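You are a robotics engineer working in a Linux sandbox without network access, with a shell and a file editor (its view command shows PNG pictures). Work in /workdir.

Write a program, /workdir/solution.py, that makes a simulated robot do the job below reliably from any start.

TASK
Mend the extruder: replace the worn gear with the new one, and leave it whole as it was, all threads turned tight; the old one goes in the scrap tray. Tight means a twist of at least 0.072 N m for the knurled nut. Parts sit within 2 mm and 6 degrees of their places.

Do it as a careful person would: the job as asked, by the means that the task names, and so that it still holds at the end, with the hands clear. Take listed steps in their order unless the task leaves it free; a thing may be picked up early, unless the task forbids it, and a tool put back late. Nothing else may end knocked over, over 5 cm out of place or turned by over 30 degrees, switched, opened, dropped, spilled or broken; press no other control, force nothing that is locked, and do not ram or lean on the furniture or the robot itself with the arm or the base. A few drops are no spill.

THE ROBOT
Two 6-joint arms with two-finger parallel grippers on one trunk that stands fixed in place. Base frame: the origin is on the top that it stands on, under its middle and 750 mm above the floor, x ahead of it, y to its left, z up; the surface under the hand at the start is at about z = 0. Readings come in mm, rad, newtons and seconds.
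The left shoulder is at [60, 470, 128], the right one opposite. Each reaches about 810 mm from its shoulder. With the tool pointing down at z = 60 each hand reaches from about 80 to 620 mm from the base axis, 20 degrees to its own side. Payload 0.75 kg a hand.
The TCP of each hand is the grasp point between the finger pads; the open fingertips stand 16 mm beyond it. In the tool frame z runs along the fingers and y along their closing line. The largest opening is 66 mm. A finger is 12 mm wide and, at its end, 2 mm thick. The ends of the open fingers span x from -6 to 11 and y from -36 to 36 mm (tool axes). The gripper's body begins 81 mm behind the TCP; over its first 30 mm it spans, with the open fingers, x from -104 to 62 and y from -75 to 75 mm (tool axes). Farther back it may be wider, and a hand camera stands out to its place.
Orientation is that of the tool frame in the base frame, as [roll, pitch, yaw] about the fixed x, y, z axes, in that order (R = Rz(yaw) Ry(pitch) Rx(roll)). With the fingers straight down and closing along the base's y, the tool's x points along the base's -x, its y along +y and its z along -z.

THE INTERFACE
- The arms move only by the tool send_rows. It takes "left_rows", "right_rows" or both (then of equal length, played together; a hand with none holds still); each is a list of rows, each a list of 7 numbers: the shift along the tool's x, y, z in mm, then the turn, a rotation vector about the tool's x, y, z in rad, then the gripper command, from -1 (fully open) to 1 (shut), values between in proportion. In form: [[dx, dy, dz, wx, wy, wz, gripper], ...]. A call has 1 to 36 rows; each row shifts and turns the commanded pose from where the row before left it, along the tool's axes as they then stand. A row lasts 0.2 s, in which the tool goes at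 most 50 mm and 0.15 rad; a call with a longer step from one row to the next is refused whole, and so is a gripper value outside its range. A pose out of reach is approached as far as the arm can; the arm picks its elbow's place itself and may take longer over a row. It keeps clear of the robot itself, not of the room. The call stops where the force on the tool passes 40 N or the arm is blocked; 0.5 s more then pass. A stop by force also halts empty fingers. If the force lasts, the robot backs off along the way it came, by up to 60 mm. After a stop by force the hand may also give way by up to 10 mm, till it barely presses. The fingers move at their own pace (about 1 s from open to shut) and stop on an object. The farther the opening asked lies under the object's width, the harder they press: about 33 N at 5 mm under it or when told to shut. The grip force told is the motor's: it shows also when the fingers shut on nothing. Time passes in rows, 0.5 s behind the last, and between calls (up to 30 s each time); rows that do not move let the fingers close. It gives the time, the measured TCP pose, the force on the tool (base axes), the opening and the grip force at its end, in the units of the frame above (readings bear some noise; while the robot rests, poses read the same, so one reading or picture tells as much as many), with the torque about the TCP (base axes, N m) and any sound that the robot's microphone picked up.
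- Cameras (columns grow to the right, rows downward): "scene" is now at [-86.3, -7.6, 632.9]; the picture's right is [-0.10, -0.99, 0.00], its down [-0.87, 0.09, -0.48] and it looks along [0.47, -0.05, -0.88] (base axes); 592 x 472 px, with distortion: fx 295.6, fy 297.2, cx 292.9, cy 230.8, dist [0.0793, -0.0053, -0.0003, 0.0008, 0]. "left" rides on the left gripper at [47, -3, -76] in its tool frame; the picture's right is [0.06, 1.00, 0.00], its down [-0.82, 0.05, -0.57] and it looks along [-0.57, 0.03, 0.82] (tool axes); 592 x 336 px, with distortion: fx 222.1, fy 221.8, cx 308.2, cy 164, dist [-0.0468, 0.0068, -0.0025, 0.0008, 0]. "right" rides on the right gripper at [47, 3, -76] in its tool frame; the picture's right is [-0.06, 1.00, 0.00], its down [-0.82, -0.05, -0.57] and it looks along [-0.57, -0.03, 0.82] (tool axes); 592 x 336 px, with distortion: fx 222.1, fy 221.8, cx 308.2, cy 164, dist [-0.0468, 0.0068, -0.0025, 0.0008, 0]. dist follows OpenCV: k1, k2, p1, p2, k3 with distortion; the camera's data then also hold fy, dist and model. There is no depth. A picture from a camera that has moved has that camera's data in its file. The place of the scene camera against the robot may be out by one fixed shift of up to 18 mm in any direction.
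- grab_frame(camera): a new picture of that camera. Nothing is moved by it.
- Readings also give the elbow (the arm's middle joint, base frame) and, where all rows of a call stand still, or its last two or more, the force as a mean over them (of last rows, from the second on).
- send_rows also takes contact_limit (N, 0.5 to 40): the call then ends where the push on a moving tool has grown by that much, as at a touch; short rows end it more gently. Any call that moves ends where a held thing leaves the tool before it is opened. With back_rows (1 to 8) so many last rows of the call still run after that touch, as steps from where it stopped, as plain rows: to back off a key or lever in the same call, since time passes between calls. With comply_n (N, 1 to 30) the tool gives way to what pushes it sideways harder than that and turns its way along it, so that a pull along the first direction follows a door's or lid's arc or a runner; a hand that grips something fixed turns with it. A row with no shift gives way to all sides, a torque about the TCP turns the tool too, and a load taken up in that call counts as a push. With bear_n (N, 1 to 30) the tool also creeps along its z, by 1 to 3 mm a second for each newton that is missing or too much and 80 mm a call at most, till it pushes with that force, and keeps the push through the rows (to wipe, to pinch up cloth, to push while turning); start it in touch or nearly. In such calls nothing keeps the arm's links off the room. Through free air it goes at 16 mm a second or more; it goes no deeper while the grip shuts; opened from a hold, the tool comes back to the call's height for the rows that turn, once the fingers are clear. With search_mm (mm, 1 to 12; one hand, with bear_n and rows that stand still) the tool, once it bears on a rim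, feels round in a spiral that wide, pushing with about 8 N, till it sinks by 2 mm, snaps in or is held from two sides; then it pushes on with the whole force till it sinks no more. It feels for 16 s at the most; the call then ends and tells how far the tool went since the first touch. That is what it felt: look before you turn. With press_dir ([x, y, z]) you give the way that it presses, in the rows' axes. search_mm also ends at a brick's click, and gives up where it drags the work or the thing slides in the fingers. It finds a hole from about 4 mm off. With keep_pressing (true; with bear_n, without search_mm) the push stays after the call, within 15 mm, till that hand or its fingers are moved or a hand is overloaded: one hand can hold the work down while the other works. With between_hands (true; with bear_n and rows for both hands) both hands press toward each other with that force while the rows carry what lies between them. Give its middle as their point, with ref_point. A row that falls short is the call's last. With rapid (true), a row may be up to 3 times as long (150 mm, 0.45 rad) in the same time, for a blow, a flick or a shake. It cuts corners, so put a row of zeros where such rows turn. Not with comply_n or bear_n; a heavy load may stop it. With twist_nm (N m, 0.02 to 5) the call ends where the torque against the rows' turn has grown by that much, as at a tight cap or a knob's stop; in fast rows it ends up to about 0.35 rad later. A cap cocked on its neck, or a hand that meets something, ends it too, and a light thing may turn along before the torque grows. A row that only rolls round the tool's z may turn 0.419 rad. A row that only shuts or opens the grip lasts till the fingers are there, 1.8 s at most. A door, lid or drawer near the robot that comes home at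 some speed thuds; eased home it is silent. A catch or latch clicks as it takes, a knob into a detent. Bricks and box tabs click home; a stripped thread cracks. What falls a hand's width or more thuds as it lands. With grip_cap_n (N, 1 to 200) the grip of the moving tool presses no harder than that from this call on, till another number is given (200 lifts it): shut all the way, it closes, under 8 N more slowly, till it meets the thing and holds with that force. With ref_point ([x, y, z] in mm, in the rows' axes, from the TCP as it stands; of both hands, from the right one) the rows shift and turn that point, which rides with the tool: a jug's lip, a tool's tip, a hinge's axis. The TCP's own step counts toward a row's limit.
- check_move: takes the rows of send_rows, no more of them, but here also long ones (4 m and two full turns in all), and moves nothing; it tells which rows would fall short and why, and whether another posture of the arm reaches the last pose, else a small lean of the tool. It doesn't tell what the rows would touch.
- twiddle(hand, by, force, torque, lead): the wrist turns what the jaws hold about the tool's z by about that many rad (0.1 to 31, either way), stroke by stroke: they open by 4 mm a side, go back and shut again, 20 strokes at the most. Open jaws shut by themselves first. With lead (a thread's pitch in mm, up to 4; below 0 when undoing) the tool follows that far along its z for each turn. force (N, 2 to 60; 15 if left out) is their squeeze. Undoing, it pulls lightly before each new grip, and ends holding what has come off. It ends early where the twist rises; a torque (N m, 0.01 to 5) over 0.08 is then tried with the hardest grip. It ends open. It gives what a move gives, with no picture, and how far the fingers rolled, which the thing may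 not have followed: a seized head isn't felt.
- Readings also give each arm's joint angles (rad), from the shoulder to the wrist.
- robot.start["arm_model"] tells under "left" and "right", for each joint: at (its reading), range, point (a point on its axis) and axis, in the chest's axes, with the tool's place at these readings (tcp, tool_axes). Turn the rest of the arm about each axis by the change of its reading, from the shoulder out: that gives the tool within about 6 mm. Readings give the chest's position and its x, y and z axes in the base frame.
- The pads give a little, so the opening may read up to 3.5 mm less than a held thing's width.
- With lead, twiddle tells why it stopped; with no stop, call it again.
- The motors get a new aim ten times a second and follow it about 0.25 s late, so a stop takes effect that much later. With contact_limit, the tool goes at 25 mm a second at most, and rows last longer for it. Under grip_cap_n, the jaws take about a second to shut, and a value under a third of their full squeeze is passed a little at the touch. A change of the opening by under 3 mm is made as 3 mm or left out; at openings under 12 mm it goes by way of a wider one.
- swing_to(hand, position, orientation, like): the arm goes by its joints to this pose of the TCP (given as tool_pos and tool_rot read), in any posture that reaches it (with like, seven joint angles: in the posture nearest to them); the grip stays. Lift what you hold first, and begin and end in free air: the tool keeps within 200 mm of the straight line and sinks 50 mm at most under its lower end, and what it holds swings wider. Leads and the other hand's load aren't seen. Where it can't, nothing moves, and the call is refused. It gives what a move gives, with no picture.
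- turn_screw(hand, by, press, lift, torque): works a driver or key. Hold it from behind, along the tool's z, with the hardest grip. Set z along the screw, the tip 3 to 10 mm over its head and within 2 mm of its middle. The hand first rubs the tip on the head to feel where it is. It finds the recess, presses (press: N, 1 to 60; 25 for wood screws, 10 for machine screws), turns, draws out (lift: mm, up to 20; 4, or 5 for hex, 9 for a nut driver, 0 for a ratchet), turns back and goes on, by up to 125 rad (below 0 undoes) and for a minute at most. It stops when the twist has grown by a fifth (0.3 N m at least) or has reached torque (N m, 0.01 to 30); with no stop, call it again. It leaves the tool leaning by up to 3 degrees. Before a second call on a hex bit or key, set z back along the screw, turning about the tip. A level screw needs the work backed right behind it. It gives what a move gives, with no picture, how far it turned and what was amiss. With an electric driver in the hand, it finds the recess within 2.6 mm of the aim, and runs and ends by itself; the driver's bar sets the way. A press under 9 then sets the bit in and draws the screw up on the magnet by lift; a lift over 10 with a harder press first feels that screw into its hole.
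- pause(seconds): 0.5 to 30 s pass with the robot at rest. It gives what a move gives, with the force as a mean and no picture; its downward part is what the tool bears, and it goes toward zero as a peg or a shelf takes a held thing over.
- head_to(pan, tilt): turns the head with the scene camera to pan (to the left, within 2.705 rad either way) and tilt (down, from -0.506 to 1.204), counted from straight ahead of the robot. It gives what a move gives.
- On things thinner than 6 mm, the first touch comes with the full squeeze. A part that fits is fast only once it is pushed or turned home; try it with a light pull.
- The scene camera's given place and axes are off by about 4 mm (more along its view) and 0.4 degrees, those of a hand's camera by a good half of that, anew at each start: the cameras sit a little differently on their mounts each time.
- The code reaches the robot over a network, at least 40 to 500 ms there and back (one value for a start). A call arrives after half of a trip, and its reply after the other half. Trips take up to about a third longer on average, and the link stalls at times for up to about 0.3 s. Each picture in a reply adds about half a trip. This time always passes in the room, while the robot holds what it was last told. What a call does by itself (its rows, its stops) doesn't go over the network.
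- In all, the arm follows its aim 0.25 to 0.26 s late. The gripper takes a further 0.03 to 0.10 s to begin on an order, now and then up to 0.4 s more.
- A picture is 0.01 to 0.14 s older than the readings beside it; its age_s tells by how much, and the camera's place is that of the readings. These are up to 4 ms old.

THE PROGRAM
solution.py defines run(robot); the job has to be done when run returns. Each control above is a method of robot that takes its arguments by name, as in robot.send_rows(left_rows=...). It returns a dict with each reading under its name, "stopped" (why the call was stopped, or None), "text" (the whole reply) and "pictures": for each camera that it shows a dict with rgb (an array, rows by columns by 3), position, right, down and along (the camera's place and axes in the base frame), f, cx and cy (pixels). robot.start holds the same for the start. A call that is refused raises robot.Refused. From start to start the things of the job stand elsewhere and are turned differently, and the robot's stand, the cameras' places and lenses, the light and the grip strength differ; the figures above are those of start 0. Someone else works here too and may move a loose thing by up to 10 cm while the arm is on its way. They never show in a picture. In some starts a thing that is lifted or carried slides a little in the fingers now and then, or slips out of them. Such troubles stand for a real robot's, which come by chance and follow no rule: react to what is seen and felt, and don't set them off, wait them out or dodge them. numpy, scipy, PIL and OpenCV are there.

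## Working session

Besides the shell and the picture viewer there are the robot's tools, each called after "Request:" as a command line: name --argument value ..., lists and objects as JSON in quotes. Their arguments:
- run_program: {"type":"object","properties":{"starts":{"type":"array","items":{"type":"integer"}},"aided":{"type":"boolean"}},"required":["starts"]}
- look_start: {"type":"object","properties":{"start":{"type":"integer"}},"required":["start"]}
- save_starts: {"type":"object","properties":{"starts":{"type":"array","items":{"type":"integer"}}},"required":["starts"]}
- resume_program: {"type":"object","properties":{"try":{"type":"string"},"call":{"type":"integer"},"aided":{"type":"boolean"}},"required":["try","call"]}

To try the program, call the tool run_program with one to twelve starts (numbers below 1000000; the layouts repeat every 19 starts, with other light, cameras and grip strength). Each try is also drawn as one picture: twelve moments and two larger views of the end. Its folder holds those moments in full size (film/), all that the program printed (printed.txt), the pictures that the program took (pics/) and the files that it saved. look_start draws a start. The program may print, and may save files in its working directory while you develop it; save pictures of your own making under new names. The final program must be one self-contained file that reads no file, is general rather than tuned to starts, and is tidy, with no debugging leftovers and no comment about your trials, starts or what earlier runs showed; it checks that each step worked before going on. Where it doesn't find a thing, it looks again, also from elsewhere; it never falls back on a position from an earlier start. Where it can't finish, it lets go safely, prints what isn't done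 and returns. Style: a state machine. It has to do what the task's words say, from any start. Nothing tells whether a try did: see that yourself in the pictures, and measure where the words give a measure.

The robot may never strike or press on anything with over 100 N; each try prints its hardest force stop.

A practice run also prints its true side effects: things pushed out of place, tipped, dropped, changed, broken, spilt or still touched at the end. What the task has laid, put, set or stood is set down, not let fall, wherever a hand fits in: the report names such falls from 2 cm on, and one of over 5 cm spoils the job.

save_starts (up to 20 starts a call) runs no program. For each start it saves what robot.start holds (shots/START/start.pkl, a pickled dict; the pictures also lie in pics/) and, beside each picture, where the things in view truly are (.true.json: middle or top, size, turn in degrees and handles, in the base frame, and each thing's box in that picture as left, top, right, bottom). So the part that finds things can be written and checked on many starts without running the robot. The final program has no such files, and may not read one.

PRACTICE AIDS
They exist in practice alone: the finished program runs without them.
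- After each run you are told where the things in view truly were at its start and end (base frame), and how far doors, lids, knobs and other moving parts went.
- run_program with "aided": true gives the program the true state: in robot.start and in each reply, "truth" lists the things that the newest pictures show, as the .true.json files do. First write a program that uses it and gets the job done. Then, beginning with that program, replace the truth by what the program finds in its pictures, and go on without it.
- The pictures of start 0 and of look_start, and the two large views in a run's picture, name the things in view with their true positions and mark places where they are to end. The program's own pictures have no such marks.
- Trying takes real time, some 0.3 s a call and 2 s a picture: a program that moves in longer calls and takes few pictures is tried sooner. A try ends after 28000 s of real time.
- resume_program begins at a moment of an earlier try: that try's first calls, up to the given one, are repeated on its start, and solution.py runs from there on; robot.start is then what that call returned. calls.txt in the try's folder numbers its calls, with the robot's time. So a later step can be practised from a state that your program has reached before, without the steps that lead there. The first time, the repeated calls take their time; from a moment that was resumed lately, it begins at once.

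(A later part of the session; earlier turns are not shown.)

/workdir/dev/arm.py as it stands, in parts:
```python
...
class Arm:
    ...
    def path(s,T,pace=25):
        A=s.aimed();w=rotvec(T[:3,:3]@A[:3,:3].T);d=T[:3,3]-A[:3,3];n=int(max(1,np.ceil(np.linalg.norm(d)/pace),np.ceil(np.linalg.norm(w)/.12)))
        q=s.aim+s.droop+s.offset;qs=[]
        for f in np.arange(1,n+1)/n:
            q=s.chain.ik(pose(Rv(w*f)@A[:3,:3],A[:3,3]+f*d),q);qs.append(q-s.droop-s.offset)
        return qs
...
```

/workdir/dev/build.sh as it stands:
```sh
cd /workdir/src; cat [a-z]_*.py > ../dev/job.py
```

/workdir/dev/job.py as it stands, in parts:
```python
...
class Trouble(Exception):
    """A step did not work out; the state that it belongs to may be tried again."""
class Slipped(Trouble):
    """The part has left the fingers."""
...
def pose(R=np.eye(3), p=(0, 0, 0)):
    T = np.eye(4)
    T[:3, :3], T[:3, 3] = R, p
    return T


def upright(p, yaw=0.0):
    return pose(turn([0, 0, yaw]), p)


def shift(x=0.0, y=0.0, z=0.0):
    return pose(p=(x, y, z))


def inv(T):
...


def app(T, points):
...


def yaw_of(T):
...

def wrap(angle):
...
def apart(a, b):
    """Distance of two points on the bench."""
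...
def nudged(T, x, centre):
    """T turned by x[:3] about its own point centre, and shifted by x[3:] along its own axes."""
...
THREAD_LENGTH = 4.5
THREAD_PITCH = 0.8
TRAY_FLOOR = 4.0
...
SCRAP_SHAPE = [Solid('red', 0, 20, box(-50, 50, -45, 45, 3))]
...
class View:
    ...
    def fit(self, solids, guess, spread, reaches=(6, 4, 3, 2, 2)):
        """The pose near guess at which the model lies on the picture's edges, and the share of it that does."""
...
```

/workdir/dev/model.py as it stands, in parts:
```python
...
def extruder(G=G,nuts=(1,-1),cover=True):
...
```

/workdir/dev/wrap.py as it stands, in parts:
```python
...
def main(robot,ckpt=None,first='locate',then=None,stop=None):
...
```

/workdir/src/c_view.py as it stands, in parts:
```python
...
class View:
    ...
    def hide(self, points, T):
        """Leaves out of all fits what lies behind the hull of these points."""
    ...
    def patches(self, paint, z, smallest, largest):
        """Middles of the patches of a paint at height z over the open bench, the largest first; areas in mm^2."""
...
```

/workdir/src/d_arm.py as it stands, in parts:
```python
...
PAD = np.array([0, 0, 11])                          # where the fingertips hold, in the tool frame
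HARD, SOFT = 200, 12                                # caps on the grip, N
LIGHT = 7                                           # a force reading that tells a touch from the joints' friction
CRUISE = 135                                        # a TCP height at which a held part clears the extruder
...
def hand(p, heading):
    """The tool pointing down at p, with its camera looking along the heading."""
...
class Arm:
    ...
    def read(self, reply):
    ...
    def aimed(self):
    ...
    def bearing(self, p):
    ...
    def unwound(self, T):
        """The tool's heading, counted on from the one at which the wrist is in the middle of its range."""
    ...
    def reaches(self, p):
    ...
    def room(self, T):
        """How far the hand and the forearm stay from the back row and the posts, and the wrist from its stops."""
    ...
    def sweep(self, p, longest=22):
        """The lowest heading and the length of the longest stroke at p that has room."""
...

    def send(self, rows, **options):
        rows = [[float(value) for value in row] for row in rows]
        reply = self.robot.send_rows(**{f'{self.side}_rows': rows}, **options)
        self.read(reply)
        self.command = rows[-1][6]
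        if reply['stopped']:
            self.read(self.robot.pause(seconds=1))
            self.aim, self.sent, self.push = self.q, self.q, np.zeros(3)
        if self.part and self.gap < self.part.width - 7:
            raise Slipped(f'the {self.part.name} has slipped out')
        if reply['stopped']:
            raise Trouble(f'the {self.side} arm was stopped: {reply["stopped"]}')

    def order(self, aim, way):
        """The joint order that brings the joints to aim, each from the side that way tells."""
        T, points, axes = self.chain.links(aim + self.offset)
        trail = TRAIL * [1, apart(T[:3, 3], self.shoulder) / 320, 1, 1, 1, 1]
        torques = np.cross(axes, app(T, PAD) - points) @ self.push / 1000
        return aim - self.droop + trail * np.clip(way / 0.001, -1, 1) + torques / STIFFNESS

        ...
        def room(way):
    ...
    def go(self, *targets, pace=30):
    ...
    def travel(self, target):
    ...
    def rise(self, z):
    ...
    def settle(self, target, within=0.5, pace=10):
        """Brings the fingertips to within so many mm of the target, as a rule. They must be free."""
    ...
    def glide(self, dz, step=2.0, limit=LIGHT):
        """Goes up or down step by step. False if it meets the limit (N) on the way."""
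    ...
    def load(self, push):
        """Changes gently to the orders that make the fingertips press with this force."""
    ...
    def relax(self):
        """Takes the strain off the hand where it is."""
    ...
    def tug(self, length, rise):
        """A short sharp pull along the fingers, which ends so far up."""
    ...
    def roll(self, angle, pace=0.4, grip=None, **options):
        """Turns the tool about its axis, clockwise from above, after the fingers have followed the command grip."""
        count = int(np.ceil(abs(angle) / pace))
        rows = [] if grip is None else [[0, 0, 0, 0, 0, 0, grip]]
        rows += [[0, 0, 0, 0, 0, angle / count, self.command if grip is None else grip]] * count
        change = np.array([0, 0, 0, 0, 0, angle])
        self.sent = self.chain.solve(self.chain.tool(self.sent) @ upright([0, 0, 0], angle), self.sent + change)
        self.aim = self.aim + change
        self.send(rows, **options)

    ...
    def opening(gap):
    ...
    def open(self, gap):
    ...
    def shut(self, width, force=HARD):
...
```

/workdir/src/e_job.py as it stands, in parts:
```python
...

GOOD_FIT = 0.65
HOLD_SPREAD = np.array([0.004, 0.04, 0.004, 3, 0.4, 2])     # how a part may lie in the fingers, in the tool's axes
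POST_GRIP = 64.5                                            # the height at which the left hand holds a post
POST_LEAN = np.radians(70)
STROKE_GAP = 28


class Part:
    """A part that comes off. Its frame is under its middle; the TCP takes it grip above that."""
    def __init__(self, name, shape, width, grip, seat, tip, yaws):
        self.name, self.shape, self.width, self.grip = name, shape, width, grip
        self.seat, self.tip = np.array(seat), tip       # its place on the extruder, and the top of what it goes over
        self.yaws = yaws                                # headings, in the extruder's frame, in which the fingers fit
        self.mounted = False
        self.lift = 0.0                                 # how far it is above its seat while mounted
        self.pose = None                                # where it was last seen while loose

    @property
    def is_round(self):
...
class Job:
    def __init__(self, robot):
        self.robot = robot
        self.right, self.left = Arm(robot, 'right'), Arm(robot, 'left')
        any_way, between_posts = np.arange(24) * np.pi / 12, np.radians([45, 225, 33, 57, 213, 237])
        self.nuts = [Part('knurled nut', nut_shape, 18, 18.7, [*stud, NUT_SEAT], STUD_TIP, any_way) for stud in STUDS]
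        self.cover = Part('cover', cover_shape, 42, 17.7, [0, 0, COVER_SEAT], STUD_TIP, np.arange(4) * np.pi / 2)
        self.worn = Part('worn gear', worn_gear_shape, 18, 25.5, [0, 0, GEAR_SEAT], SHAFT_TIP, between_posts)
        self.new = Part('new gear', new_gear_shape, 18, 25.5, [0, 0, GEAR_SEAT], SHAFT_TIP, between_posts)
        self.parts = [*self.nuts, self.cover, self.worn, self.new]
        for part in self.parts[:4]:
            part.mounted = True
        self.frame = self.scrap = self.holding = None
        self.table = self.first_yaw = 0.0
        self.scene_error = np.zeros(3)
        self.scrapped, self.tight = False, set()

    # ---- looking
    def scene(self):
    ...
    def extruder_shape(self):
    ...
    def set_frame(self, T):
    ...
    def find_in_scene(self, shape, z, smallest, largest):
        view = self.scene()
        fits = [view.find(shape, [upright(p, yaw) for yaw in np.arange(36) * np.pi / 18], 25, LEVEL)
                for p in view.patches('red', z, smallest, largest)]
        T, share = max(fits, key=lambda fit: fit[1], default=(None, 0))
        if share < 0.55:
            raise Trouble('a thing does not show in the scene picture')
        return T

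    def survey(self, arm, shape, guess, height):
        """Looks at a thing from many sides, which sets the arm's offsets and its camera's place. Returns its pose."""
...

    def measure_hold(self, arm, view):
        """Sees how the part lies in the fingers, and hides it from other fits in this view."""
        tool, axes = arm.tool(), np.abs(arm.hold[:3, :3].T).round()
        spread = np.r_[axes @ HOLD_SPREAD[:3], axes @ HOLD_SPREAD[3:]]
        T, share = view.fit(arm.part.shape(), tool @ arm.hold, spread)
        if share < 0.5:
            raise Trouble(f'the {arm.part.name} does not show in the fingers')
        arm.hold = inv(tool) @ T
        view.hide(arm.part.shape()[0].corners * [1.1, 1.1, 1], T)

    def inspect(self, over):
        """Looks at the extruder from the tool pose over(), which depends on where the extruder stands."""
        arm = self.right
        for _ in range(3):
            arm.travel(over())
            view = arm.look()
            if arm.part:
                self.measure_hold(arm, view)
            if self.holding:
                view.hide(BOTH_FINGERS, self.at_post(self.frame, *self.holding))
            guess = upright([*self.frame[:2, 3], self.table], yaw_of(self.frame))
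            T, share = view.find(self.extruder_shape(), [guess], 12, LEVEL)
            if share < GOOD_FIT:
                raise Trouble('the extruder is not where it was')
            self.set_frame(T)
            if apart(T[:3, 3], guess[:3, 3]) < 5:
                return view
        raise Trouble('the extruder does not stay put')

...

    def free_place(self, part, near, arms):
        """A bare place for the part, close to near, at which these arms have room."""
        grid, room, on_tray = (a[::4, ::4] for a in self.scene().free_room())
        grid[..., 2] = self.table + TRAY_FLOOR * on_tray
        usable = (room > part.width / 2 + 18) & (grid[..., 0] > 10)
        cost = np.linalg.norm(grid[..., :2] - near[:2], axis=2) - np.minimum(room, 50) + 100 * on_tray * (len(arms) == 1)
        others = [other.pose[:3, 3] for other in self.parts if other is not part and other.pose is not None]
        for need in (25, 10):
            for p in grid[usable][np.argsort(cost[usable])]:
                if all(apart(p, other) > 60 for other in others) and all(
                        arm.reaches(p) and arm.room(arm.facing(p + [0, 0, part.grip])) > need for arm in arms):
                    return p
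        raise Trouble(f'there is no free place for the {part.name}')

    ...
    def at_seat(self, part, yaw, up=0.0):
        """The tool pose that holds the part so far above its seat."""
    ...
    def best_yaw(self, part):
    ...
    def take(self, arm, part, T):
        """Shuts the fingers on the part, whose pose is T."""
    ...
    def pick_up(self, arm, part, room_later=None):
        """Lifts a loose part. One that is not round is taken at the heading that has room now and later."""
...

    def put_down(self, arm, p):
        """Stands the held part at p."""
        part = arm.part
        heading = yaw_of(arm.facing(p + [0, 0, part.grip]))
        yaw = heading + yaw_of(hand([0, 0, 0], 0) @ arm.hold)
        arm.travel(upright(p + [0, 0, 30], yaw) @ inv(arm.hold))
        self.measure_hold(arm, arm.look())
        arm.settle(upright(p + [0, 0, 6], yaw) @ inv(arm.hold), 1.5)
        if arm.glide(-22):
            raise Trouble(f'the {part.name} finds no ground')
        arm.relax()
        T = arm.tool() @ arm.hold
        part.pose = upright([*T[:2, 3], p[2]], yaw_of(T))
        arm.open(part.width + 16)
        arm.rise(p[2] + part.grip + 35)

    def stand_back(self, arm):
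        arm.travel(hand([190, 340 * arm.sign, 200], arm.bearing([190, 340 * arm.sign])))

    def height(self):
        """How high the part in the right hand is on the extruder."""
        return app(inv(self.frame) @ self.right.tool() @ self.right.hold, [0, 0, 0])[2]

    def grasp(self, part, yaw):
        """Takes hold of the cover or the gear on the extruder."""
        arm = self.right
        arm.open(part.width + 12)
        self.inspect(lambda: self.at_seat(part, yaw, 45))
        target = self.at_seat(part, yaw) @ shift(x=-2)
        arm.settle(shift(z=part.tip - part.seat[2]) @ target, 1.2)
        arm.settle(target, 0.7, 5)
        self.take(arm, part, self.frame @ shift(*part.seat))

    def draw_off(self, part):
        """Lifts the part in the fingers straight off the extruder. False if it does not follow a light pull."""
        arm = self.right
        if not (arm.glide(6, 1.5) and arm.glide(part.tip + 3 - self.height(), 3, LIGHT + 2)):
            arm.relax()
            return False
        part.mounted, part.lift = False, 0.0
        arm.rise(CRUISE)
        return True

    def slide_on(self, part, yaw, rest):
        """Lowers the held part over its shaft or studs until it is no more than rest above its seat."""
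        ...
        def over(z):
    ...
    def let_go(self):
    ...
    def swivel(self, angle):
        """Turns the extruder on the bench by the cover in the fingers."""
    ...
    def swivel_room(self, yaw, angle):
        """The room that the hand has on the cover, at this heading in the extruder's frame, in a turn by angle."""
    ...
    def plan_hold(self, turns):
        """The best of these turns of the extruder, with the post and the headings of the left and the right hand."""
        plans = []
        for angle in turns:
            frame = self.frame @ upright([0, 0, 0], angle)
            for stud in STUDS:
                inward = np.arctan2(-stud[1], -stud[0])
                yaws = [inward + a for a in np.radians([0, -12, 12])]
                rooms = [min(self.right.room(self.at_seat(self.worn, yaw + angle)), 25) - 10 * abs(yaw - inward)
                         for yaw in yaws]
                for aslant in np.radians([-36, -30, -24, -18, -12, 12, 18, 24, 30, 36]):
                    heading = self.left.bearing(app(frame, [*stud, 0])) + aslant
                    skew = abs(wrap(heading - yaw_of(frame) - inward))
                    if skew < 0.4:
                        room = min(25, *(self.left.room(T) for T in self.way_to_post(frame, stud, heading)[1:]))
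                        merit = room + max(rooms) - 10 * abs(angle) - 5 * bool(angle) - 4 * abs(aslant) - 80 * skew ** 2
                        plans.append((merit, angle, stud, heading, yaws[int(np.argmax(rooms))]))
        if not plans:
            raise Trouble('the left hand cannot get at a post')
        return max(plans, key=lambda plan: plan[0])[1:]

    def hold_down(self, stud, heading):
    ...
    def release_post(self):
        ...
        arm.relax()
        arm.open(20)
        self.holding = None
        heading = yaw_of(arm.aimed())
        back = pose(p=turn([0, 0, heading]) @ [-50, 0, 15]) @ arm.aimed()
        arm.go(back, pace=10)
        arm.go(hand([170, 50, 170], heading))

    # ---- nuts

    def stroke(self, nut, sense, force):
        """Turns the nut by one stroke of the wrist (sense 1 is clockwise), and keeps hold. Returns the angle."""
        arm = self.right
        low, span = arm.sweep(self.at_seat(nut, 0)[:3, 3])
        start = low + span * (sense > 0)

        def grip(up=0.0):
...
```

```bash
cd /workdir; cp -r src /workdir/tmp/src_v1; python3 - <<'EOF'
import re
p='src/d_arm.py';s=open(p).read()
old=s[s.index("    def send(self, rows, **options):"):s.index("    def order(self, aim, way):")]
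new='''    def send(self, rows, **options):
        """Plays the rows. True if the twist that was asked for ended them; any other stop is a trouble."""
        rows = [[float(value) for value in row] for row in rows]
        reply = self.robot.send_rows(**{f'{self.side}_rows': rows}, **options)
        self.read(reply)
        self.command, stop = rows[-1][6], reply['stopped']
        if stop:
            self.read(self.robot.pause(seconds=1))
            self.aim, self.sent, self.push = self.q, self.q, np.zeros(3)
        if self.has_lost_part():
            raise Slipped(f'the {self.part.name} has slipped out')
        if stop and not ('twist_nm' in options and 'torque grew' in stop):
            raise Trouble(f'the {self.side} arm was stopped: {stop}')
        return bool(stop)

    def has_lost_part(self):
        return self.part is not None and self.gap < self.part.width - 7

'''
s=s.replace(old,new)
s=s.replace('''        self.aim = self.aim + change
        self.send(rows, **options)''','''        self.aim = self.aim + change
        return self.send(rows, **options)''')
s=s.replace("HARD, SOFT = 200, 12                                # caps on the grip, N","HARD, FIRM, SOFT = 200, 20, 12                      # caps on the grip, N")
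open(p,'w').write(s)

p='src/e_job.py';s=open(p).read()
s=s.replace('''GOOD_FIT = 0.65
''','''GOOD_FIT, FAIR_FIT = 0.65, 0.55                             # shares of a model's edges that the picture bears out
''')
s=s.replace('''STROKE_GAP = 28
''','''STROKE_GAP = 28
SEATED_TWIST, TIGHT_TWISTS = 0.05, (0.12, 0.1)              # N m; the stop comes some 0.02 before the nut has them
MOST_TROUBLES = 6                                           # in any one state
''')
s=s.replace('''        self.pose = None                                # where it was last seen while loose
''','''        self.pose = None                                # where it was last seen while loose
        self.tight = False
''')
s=s.replace('''        self.scrapped, self.tight = False, set()
''','''        self.scrapped = self.checked = False
        self.troubles = {}
''')
old=s[s.index("    def measure_hold(self, arm, view):"):s.index("    def inspect(self, over):")]
new='''    def measure_hold(self, arm, view):
        """Sees how the part lies in the fingers, and hides it from other fits in this view."""
        tool, shape, axes = arm.tool(), arm.part.shape(), np.abs(arm.hold[:3, :3].T).round()
        spread = np.r_[axes @ HOLD_SPREAD[:3], axes @ HOLD_SPREAD[3:]]
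        T, share = view.fit(shape, tool @ arm.hold, spread)
        if share < 0.85:
            slides = [nudged(np.eye(4), np.array([0, pitch, 0, x, 0, z]), PAD) @ arm.hold
                      for pitch in (0, -0.25, 0.25) for x in (0, -4, 4) for z in (0, 4, 8)]
            fits = [view.fit(shape, tool @ hold, 1.5 * spread) for hold in slides]
            T, share = max([(T, share + 0.05), *fits], key=lambda fit: fit[1])
        if share < FAIR_FIT:
            raise Trouble(f'the {arm.part.name} does not show in the fingers')
        arm.hold = inv(tool) @ T
        view.hide(shape[0].corners * [1.1, 1.1, 1], T)

'''
s=s.replace(old,new)
s=s.replace('''            if share < GOOD_FIT:
                raise Trouble('the extruder is not where it was')''','''            if share < FAIR_FIT:
                raise Trouble('the extruder is not where it was')''')
s=s.replace('''        if share < 0.55:
            raise Trouble('a thing''','''        if share < FAIR_FIT:
            raise Trouble('a thing''')
old=s[s.index("    def grasp(self, part, yaw):"):s.index("    def draw_off(self, part):")]
new='''    def grasp(self, part, yaw, deeper=0):
        """Takes hold of the cover or the gear on the extruder."""
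        arm = self.right
        arm.open(part.width + (6 if deeper else 12))
        self.inspect(lambda: self.at_seat(part, yaw, 45))
        target = self.at_seat(part, yaw) @ shift(x=-4 if deeper else -2)
        arm.settle(shift(z=part.tip - part.seat[2]) @ target, 1.2)
        arm.settle(target, 0.7, 5)
        if not arm.glide(-deeper, 1.5):
            arm.relax()
        self.take(arm, part, self.frame @ shift(*part.seat))

'''
s=s.replace(old,new)
s=s.replace("rooms = [min(self.right.room(self.at_seat(self.worn, yaw + angle)), 25) - 10 * abs(yaw - inward)\n                         for yaw in yaws]",
 "rooms = [min(self.right.room(self.at_seat(self.worn, yaw + angle)), 25) - k for k, yaw in enumerate(yaws)]")
s=s.replace("yaws = [inward + a for a in np.radians([0, -12, 12])]","yaws = inward + np.radians([12, 0, -12])")
old=s[s.index("    # ---- nuts"):]
new='''    def pull_off(self, yaw):
        """Pulls the worn gear off its shaft: steadily, and if the pads slip first, with ever sharper tugs."""
        arm, gear = self.right, self.worn
        self.grasp(gear, yaw)
        arm.sounds = ''
        for _ in range(10):
            if not arm.glide(1, 1, 30) or 'pop' in arm.sounds or arm.force[2] > -LIGHT:
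                break
        is_free = 'pop' in arm.sounds or arm.force[2] > -LIGHT
        arm.relax()
        if is_free and self.draw_off(gear):
            return
        for length in (45, 90, 140):
            self.grasp(gear, yaw, 6)
            try:
                arm.tug(length, 55)
            except Slipped:
                if 'pop' in arm.sounds:
                    raise
            else:
                gear.mounted = False
                return
        raise Trouble('the worn gear does not come off')

    # ---- nuts

    def stroke(self, nut, sense, force, longest=22, **options):
        """Turns the nut by one stroke of the wrist (sense 1 is clockwise), and keeps hold.

        Returns the angle, or None if the twist among the options ended the stroke.
        """
        arm = self.right
        low, span = arm.sweep(self.at_seat(nut, 0)[:3, 3], longest)
        start = low + span * (sense > 0)

        def grip(up=0.0):
            return self.at_seat(nut, start - yaw_of(self.frame), nut.lift + up)

        if apart(arm.aimed()[:3, 3], grip()[:3, 3]) < 5 and arm.aimed()[2, 3] < grip(6)[2, 3]:
            arm.part = None
            arm.roll(arm.unwound(arm.aimed()) - start, grip=arm.opening(STROKE_GAP))
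            self.inspect(grip)
        else:
            arm.open(STROKE_GAP)
            self.inspect(lambda: grip(28))
            arm.settle(grip(14), 1.2)
        arm.settle(grip(), 0.7, 5)
        arm.shut(nut.width, force)
        if arm.roll(sense * span, **options):
            return None
        nut.lift = float(np.clip(nut.lift - sense * span * THREAD_PITCH / (2 * np.pi), 0, THREAD_LENGTH))
        return span

    def holds_twist(self, nut):
        """Turns the seated nut on with the hardest grip. True if it has stood the twist twice."""
        for twist in TIGHT_TWISTS:
            if all(self.stroke(nut, 1, HARD, 6, pace=0.06, twist_nm=twist) is None for _ in range(2)):
                return True
        return False

    # ---- states

    def locate(self):
        for arm in (self.right, self.left):
            T = arm.aimed()
            arm.go(hand([min(T[0, 3] - 50, 230), T[1, 3], max(T[2, 3], 200)], yaw_of(T)))
            self.stand_back(arm)
        self.set_frame(self.find_in_scene(self.extruder_shape(), 80, 500, 3500))

    def measure(self):
        guess = self.frame
        self.set_frame(self.survey(self.right, self.extruder_shape(), guess, 80))
        self.table, self.first_yaw = self.frame[2, 3], yaw_of(self.frame)
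        self.scene_error += (guess - self.frame)[:3, 3] * [1, 1, 0]

    def measure_tray(self):
        self.stand_back(self.right)
        self.scrap = self.survey(self.left, SCRAP_SHAPE, self.find_in_scene(SCRAP_SHAPE, 15, 5000, 14000), 20)
        self.stand_back(self.left)

    def take_off_nut(self):
        arm, nut = self.right, next(nut for nut in self.nuts if nut.mounted)
        place = self.free_place(nut, self.frame[:3, 3], [arm])
        turns = nut.lift / THREAD_PITCH
        while turns < 2 * THREAD_LENGTH / THREAD_PITCH:
            turns += self.stroke(nut, -1, SOFT if turns else HARD) / (2 * np.pi)
            if turns > THREAD_LENGTH / THREAD_PITCH + 0.5:
                self.take(arm, nut, arm.tool() @ inv(hand([0, 0, nut.grip], 0)))
                if self.draw_off(nut):
                    return self.put_down(arm, place)
        raise Trouble('a nut does not come off')

    def take_off_cover(self):
        place = self.free_place(self.cover, self.frame[:3, 3], [self.right])
        angle = self.plan_hold(np.radians(np.arange(-90, 91, 7.5)))[0]
        self.grasp(self.cover, max(self.cover.yaws, key=lambda yaw: self.swivel_room(yaw, angle)))
        if angle:
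            self.swivel(angle)
        if not self.draw_off(self.cover):
            raise Trouble('the cover does not come off')
        self.put_down(self.right, place)

    def take_off_gear(self):
        arm, gear = self.right, self.worn
        self.inspect(lambda: self.at_seat(gear, self.best_yaw(gear), 55))
        self.stand_back(arm)
        place = self.free_place(gear, np.array([190, 0]), [arm, self.left])
        _, stud, heading, yaw = self.plan_hold([0.0])
        self.hold_down(stud, heading)
        self.pull_off(yaw)
        self.release_post()
        self.stand_back(self.left)
        self.put_down(arm, place)

    def scrap_gear(self):
        arm = self.left
        self.fetch(arm, self.worn)
        self.put_down(arm, app(self.scrap, [0, 0, TRAY_FLOOR]))
        self.scrapped = True
        self.stand_back(arm)

    def fit_gear(self):
        arm, gear = self.right, self.new
        self.fetch(arm, gear)
        arm.sounds = ''
        self.slide_on(gear, self.best_yaw(gear) + yaw_of(hand([0, 0, 0], 0) @ arm.hold), 2.0)
        self.let_go()

    def press_gear(self):
        arm, gear = self.right, self.new
        yaw = self.best_yaw(gear)

        def astride(up):
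            return self.at_seat(gear, yaw, up + 34 - gear.grip) @ shift(x=-3.6)

        arm.open(10)
        self.inspect(lambda: astride(25))
        arm.settle(astride(13), 0.6)
        arm.glide(-8, 4)
        arm.glide(-10)
        arm.aim = arm.q
        for force in range(10, 60, 3):
            if 'snap' in arm.sounds or arm.force[2] > 37:
                break
            arm.load(np.array([0, 0, -force]))
        arm.relax()
        arm.rise(CRUISE - 10)
        if 'snap' not in arm.sounds:
            raise Trouble('the new gear does not click home')
        gear.lift = 0.0

    def fit_cover(self):
        arm, cover = self.right, self.cover
        angle = wrap(self.first_yaw - yaw_of(self.frame))
        self.fetch(arm, cover, lambda yaw: self.swivel_room(yaw, angle))
        self.slide_on(cover, 0.0, 0.0)
        if abs(angle) > 0.1:
            self.swivel(angle)
        self.let_go()

    def fit_nut(self):
        arm, nut = self.right, next(nut for nut in self.nuts if not nut.mounted)
        self.fetch(arm, nut)
        low, span = arm.sweep(self.at_seat(nut, 0)[:3, 3])
        self.slide_on(nut, low + span - yaw_of(self.frame) + yaw_of(hand([0, 0, 0], 0) @ arm.hold), THREAD_LENGTH)
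        arm.roll(span, grip_cap_n=SOFT)
        arm.relax()
        arm.open(STROKE_GAP)

    def screw_down(self):
        nut = next(nut for nut in self.nuts if nut.mounted and not nut.tight)
        turns = 0
        while turns < 2 * THREAD_LENGTH / THREAD_PITCH:
            angle = self.stroke(nut, 1, SOFT if nut.lift > 1.5 else FIRM, twist_nm=SEATED_TWIST)
            turns += (angle or np.pi) / (2 * np.pi)
            if angle is None and self.holds_twist(nut):
                nut.lift, nut.tight = 0.0, True
                self.right.open(STROKE_GAP)
                return self.right.rise(CRUISE)
        raise Trouble('a nut does not get tight')

    def check(self):
        self.inspect(lambda: self.at_seat(self.cover, self.best_yaw(self.cover), 55))
        self.stand_back(self.right)
        self.checked = True

    def next_state(self):
        """The first step that is still to be done."""
        nuts_on = [nut for nut in self.nuts if nut.mounted]
        steps = [(self.frame is None, self.locate),
                 (not self.right.surveyed, self.measure),
                 (not self.left.surveyed, self.measure_tray),
                 (self.worn.mounted and nuts_on, self.take_off_nut),
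                 (self.worn.mounted and self.cover.mounted, self.take_off_cover),
                 (self.worn.mounted, self.take_off_gear),
                 (not self.scrapped, self.scrap_gear),
                 (not self.new.mounted, self.fit_gear),
                 (self.new.lift, self.press_gear),
                 (not self.cover.mounted, self.fit_cover),
                 (any(not nut.tight for nut in nuts_on), self.screw_down),
                 (len(nuts_on) < len(self.nuts), self.fit_nut),
                 (not self.checked, self.check)]
        return next((state for is_due, state in steps if is_due), None)

    def step(self, state):
        state()
        return self.next_state()


def run(robot):
    job = Job(robot)
    state = job.locate
    while state:
        state = job.step(state)
'''
s=s.replace(old,new)
s=s.replace('''    def put_down(self, arm, p):''','''    def fetch(self, arm, part, room_later=None):
        """Gets a loose part into this hand; from beyond its reach the other hand brings it over."""
        other = self.left if arm is self.right else self.right
        if part.pose is None:
            self.search(part)
        if not arm.reaches(part.pose[:3, 3]):
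            self.stand_back(arm)
            place = self.free_place(part, np.array([190, 0]), [arm, other])
            self.pick_up(other, part, lambda yaw: np.inf)
            self.put_down(other, place)
        self.stand_back(other)
        self.pick_up(arm, part, room_later)

    def put_down(self, arm, p):''')
s=s.replace('''    def free_place(self, part, near, arms):''','''    def search(self, part):
        view = self.scene()
        part.pose = upright(max((p for p in view.patches('brass', 20, 50, 600) if apart(p, self.frame[:3, 3]) > 90 and p[0] < 270),
                                    key=lambda p: -abs(p[1] - 50)) + [0, 0, TRAY_FLOOR])

    def free_place(self, part, near, arms):''')
s=s.replace('''    def stand_back(self, arm):
        arm.travel(hand([190, 340 * arm.sign, 200], arm.bearing([190, 340 * arm.sign])))
''','''    def stand_back(self, arm):
        p = np.array([190, 340 * arm.sign, 200])
        if np.linalg.norm(arm.aimed()[:3, 3] - p) > 20:
            arm.travel(hand(p, arm.bearing(p)))
''')
s=s.replace('''        arm = self.right
        self.pick_up(arm, part)
''','XXX')
open(p,'w').write(s)
EOF
sh dev/build.sh; python3 -c "import sys;sys.path.insert(0,'dev');import job"; grep -n "def sweep" -A9 src/d_arm.py; cat > solution.py <<'EOF'
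import sys,os;sys.path.insert(0,'/workdir/dev')
import wrap as W
def run(robot): W.main(robot)
EOF
```

```text
140:    def sweep(self, p, longest=22):
141-        """The lowest heading and the length of the longest stroke at p that has room."""
142-        middle = self.bearing(p)
143-        headings = middle + np.arange(-11, 12) * np.pi / 12.5
144-        rooms = np.array([min(self.room(hand(p, heading)), 25) for heading in headings])
145-        first, steps = max(((first, steps) for steps in range(6, longest + 1) for first in range(len(headings) - steps)),
146-                           key=lambda s: rooms[s[0]:s[0] + s[1] + 1].min() + 1.5 * s[1] - 0.1 * abs(s[0] + s[1] / 2 - 11))
147-        return headings[first], headings[first + steps] - headings[first]
148-
149-    # ---- moves
```

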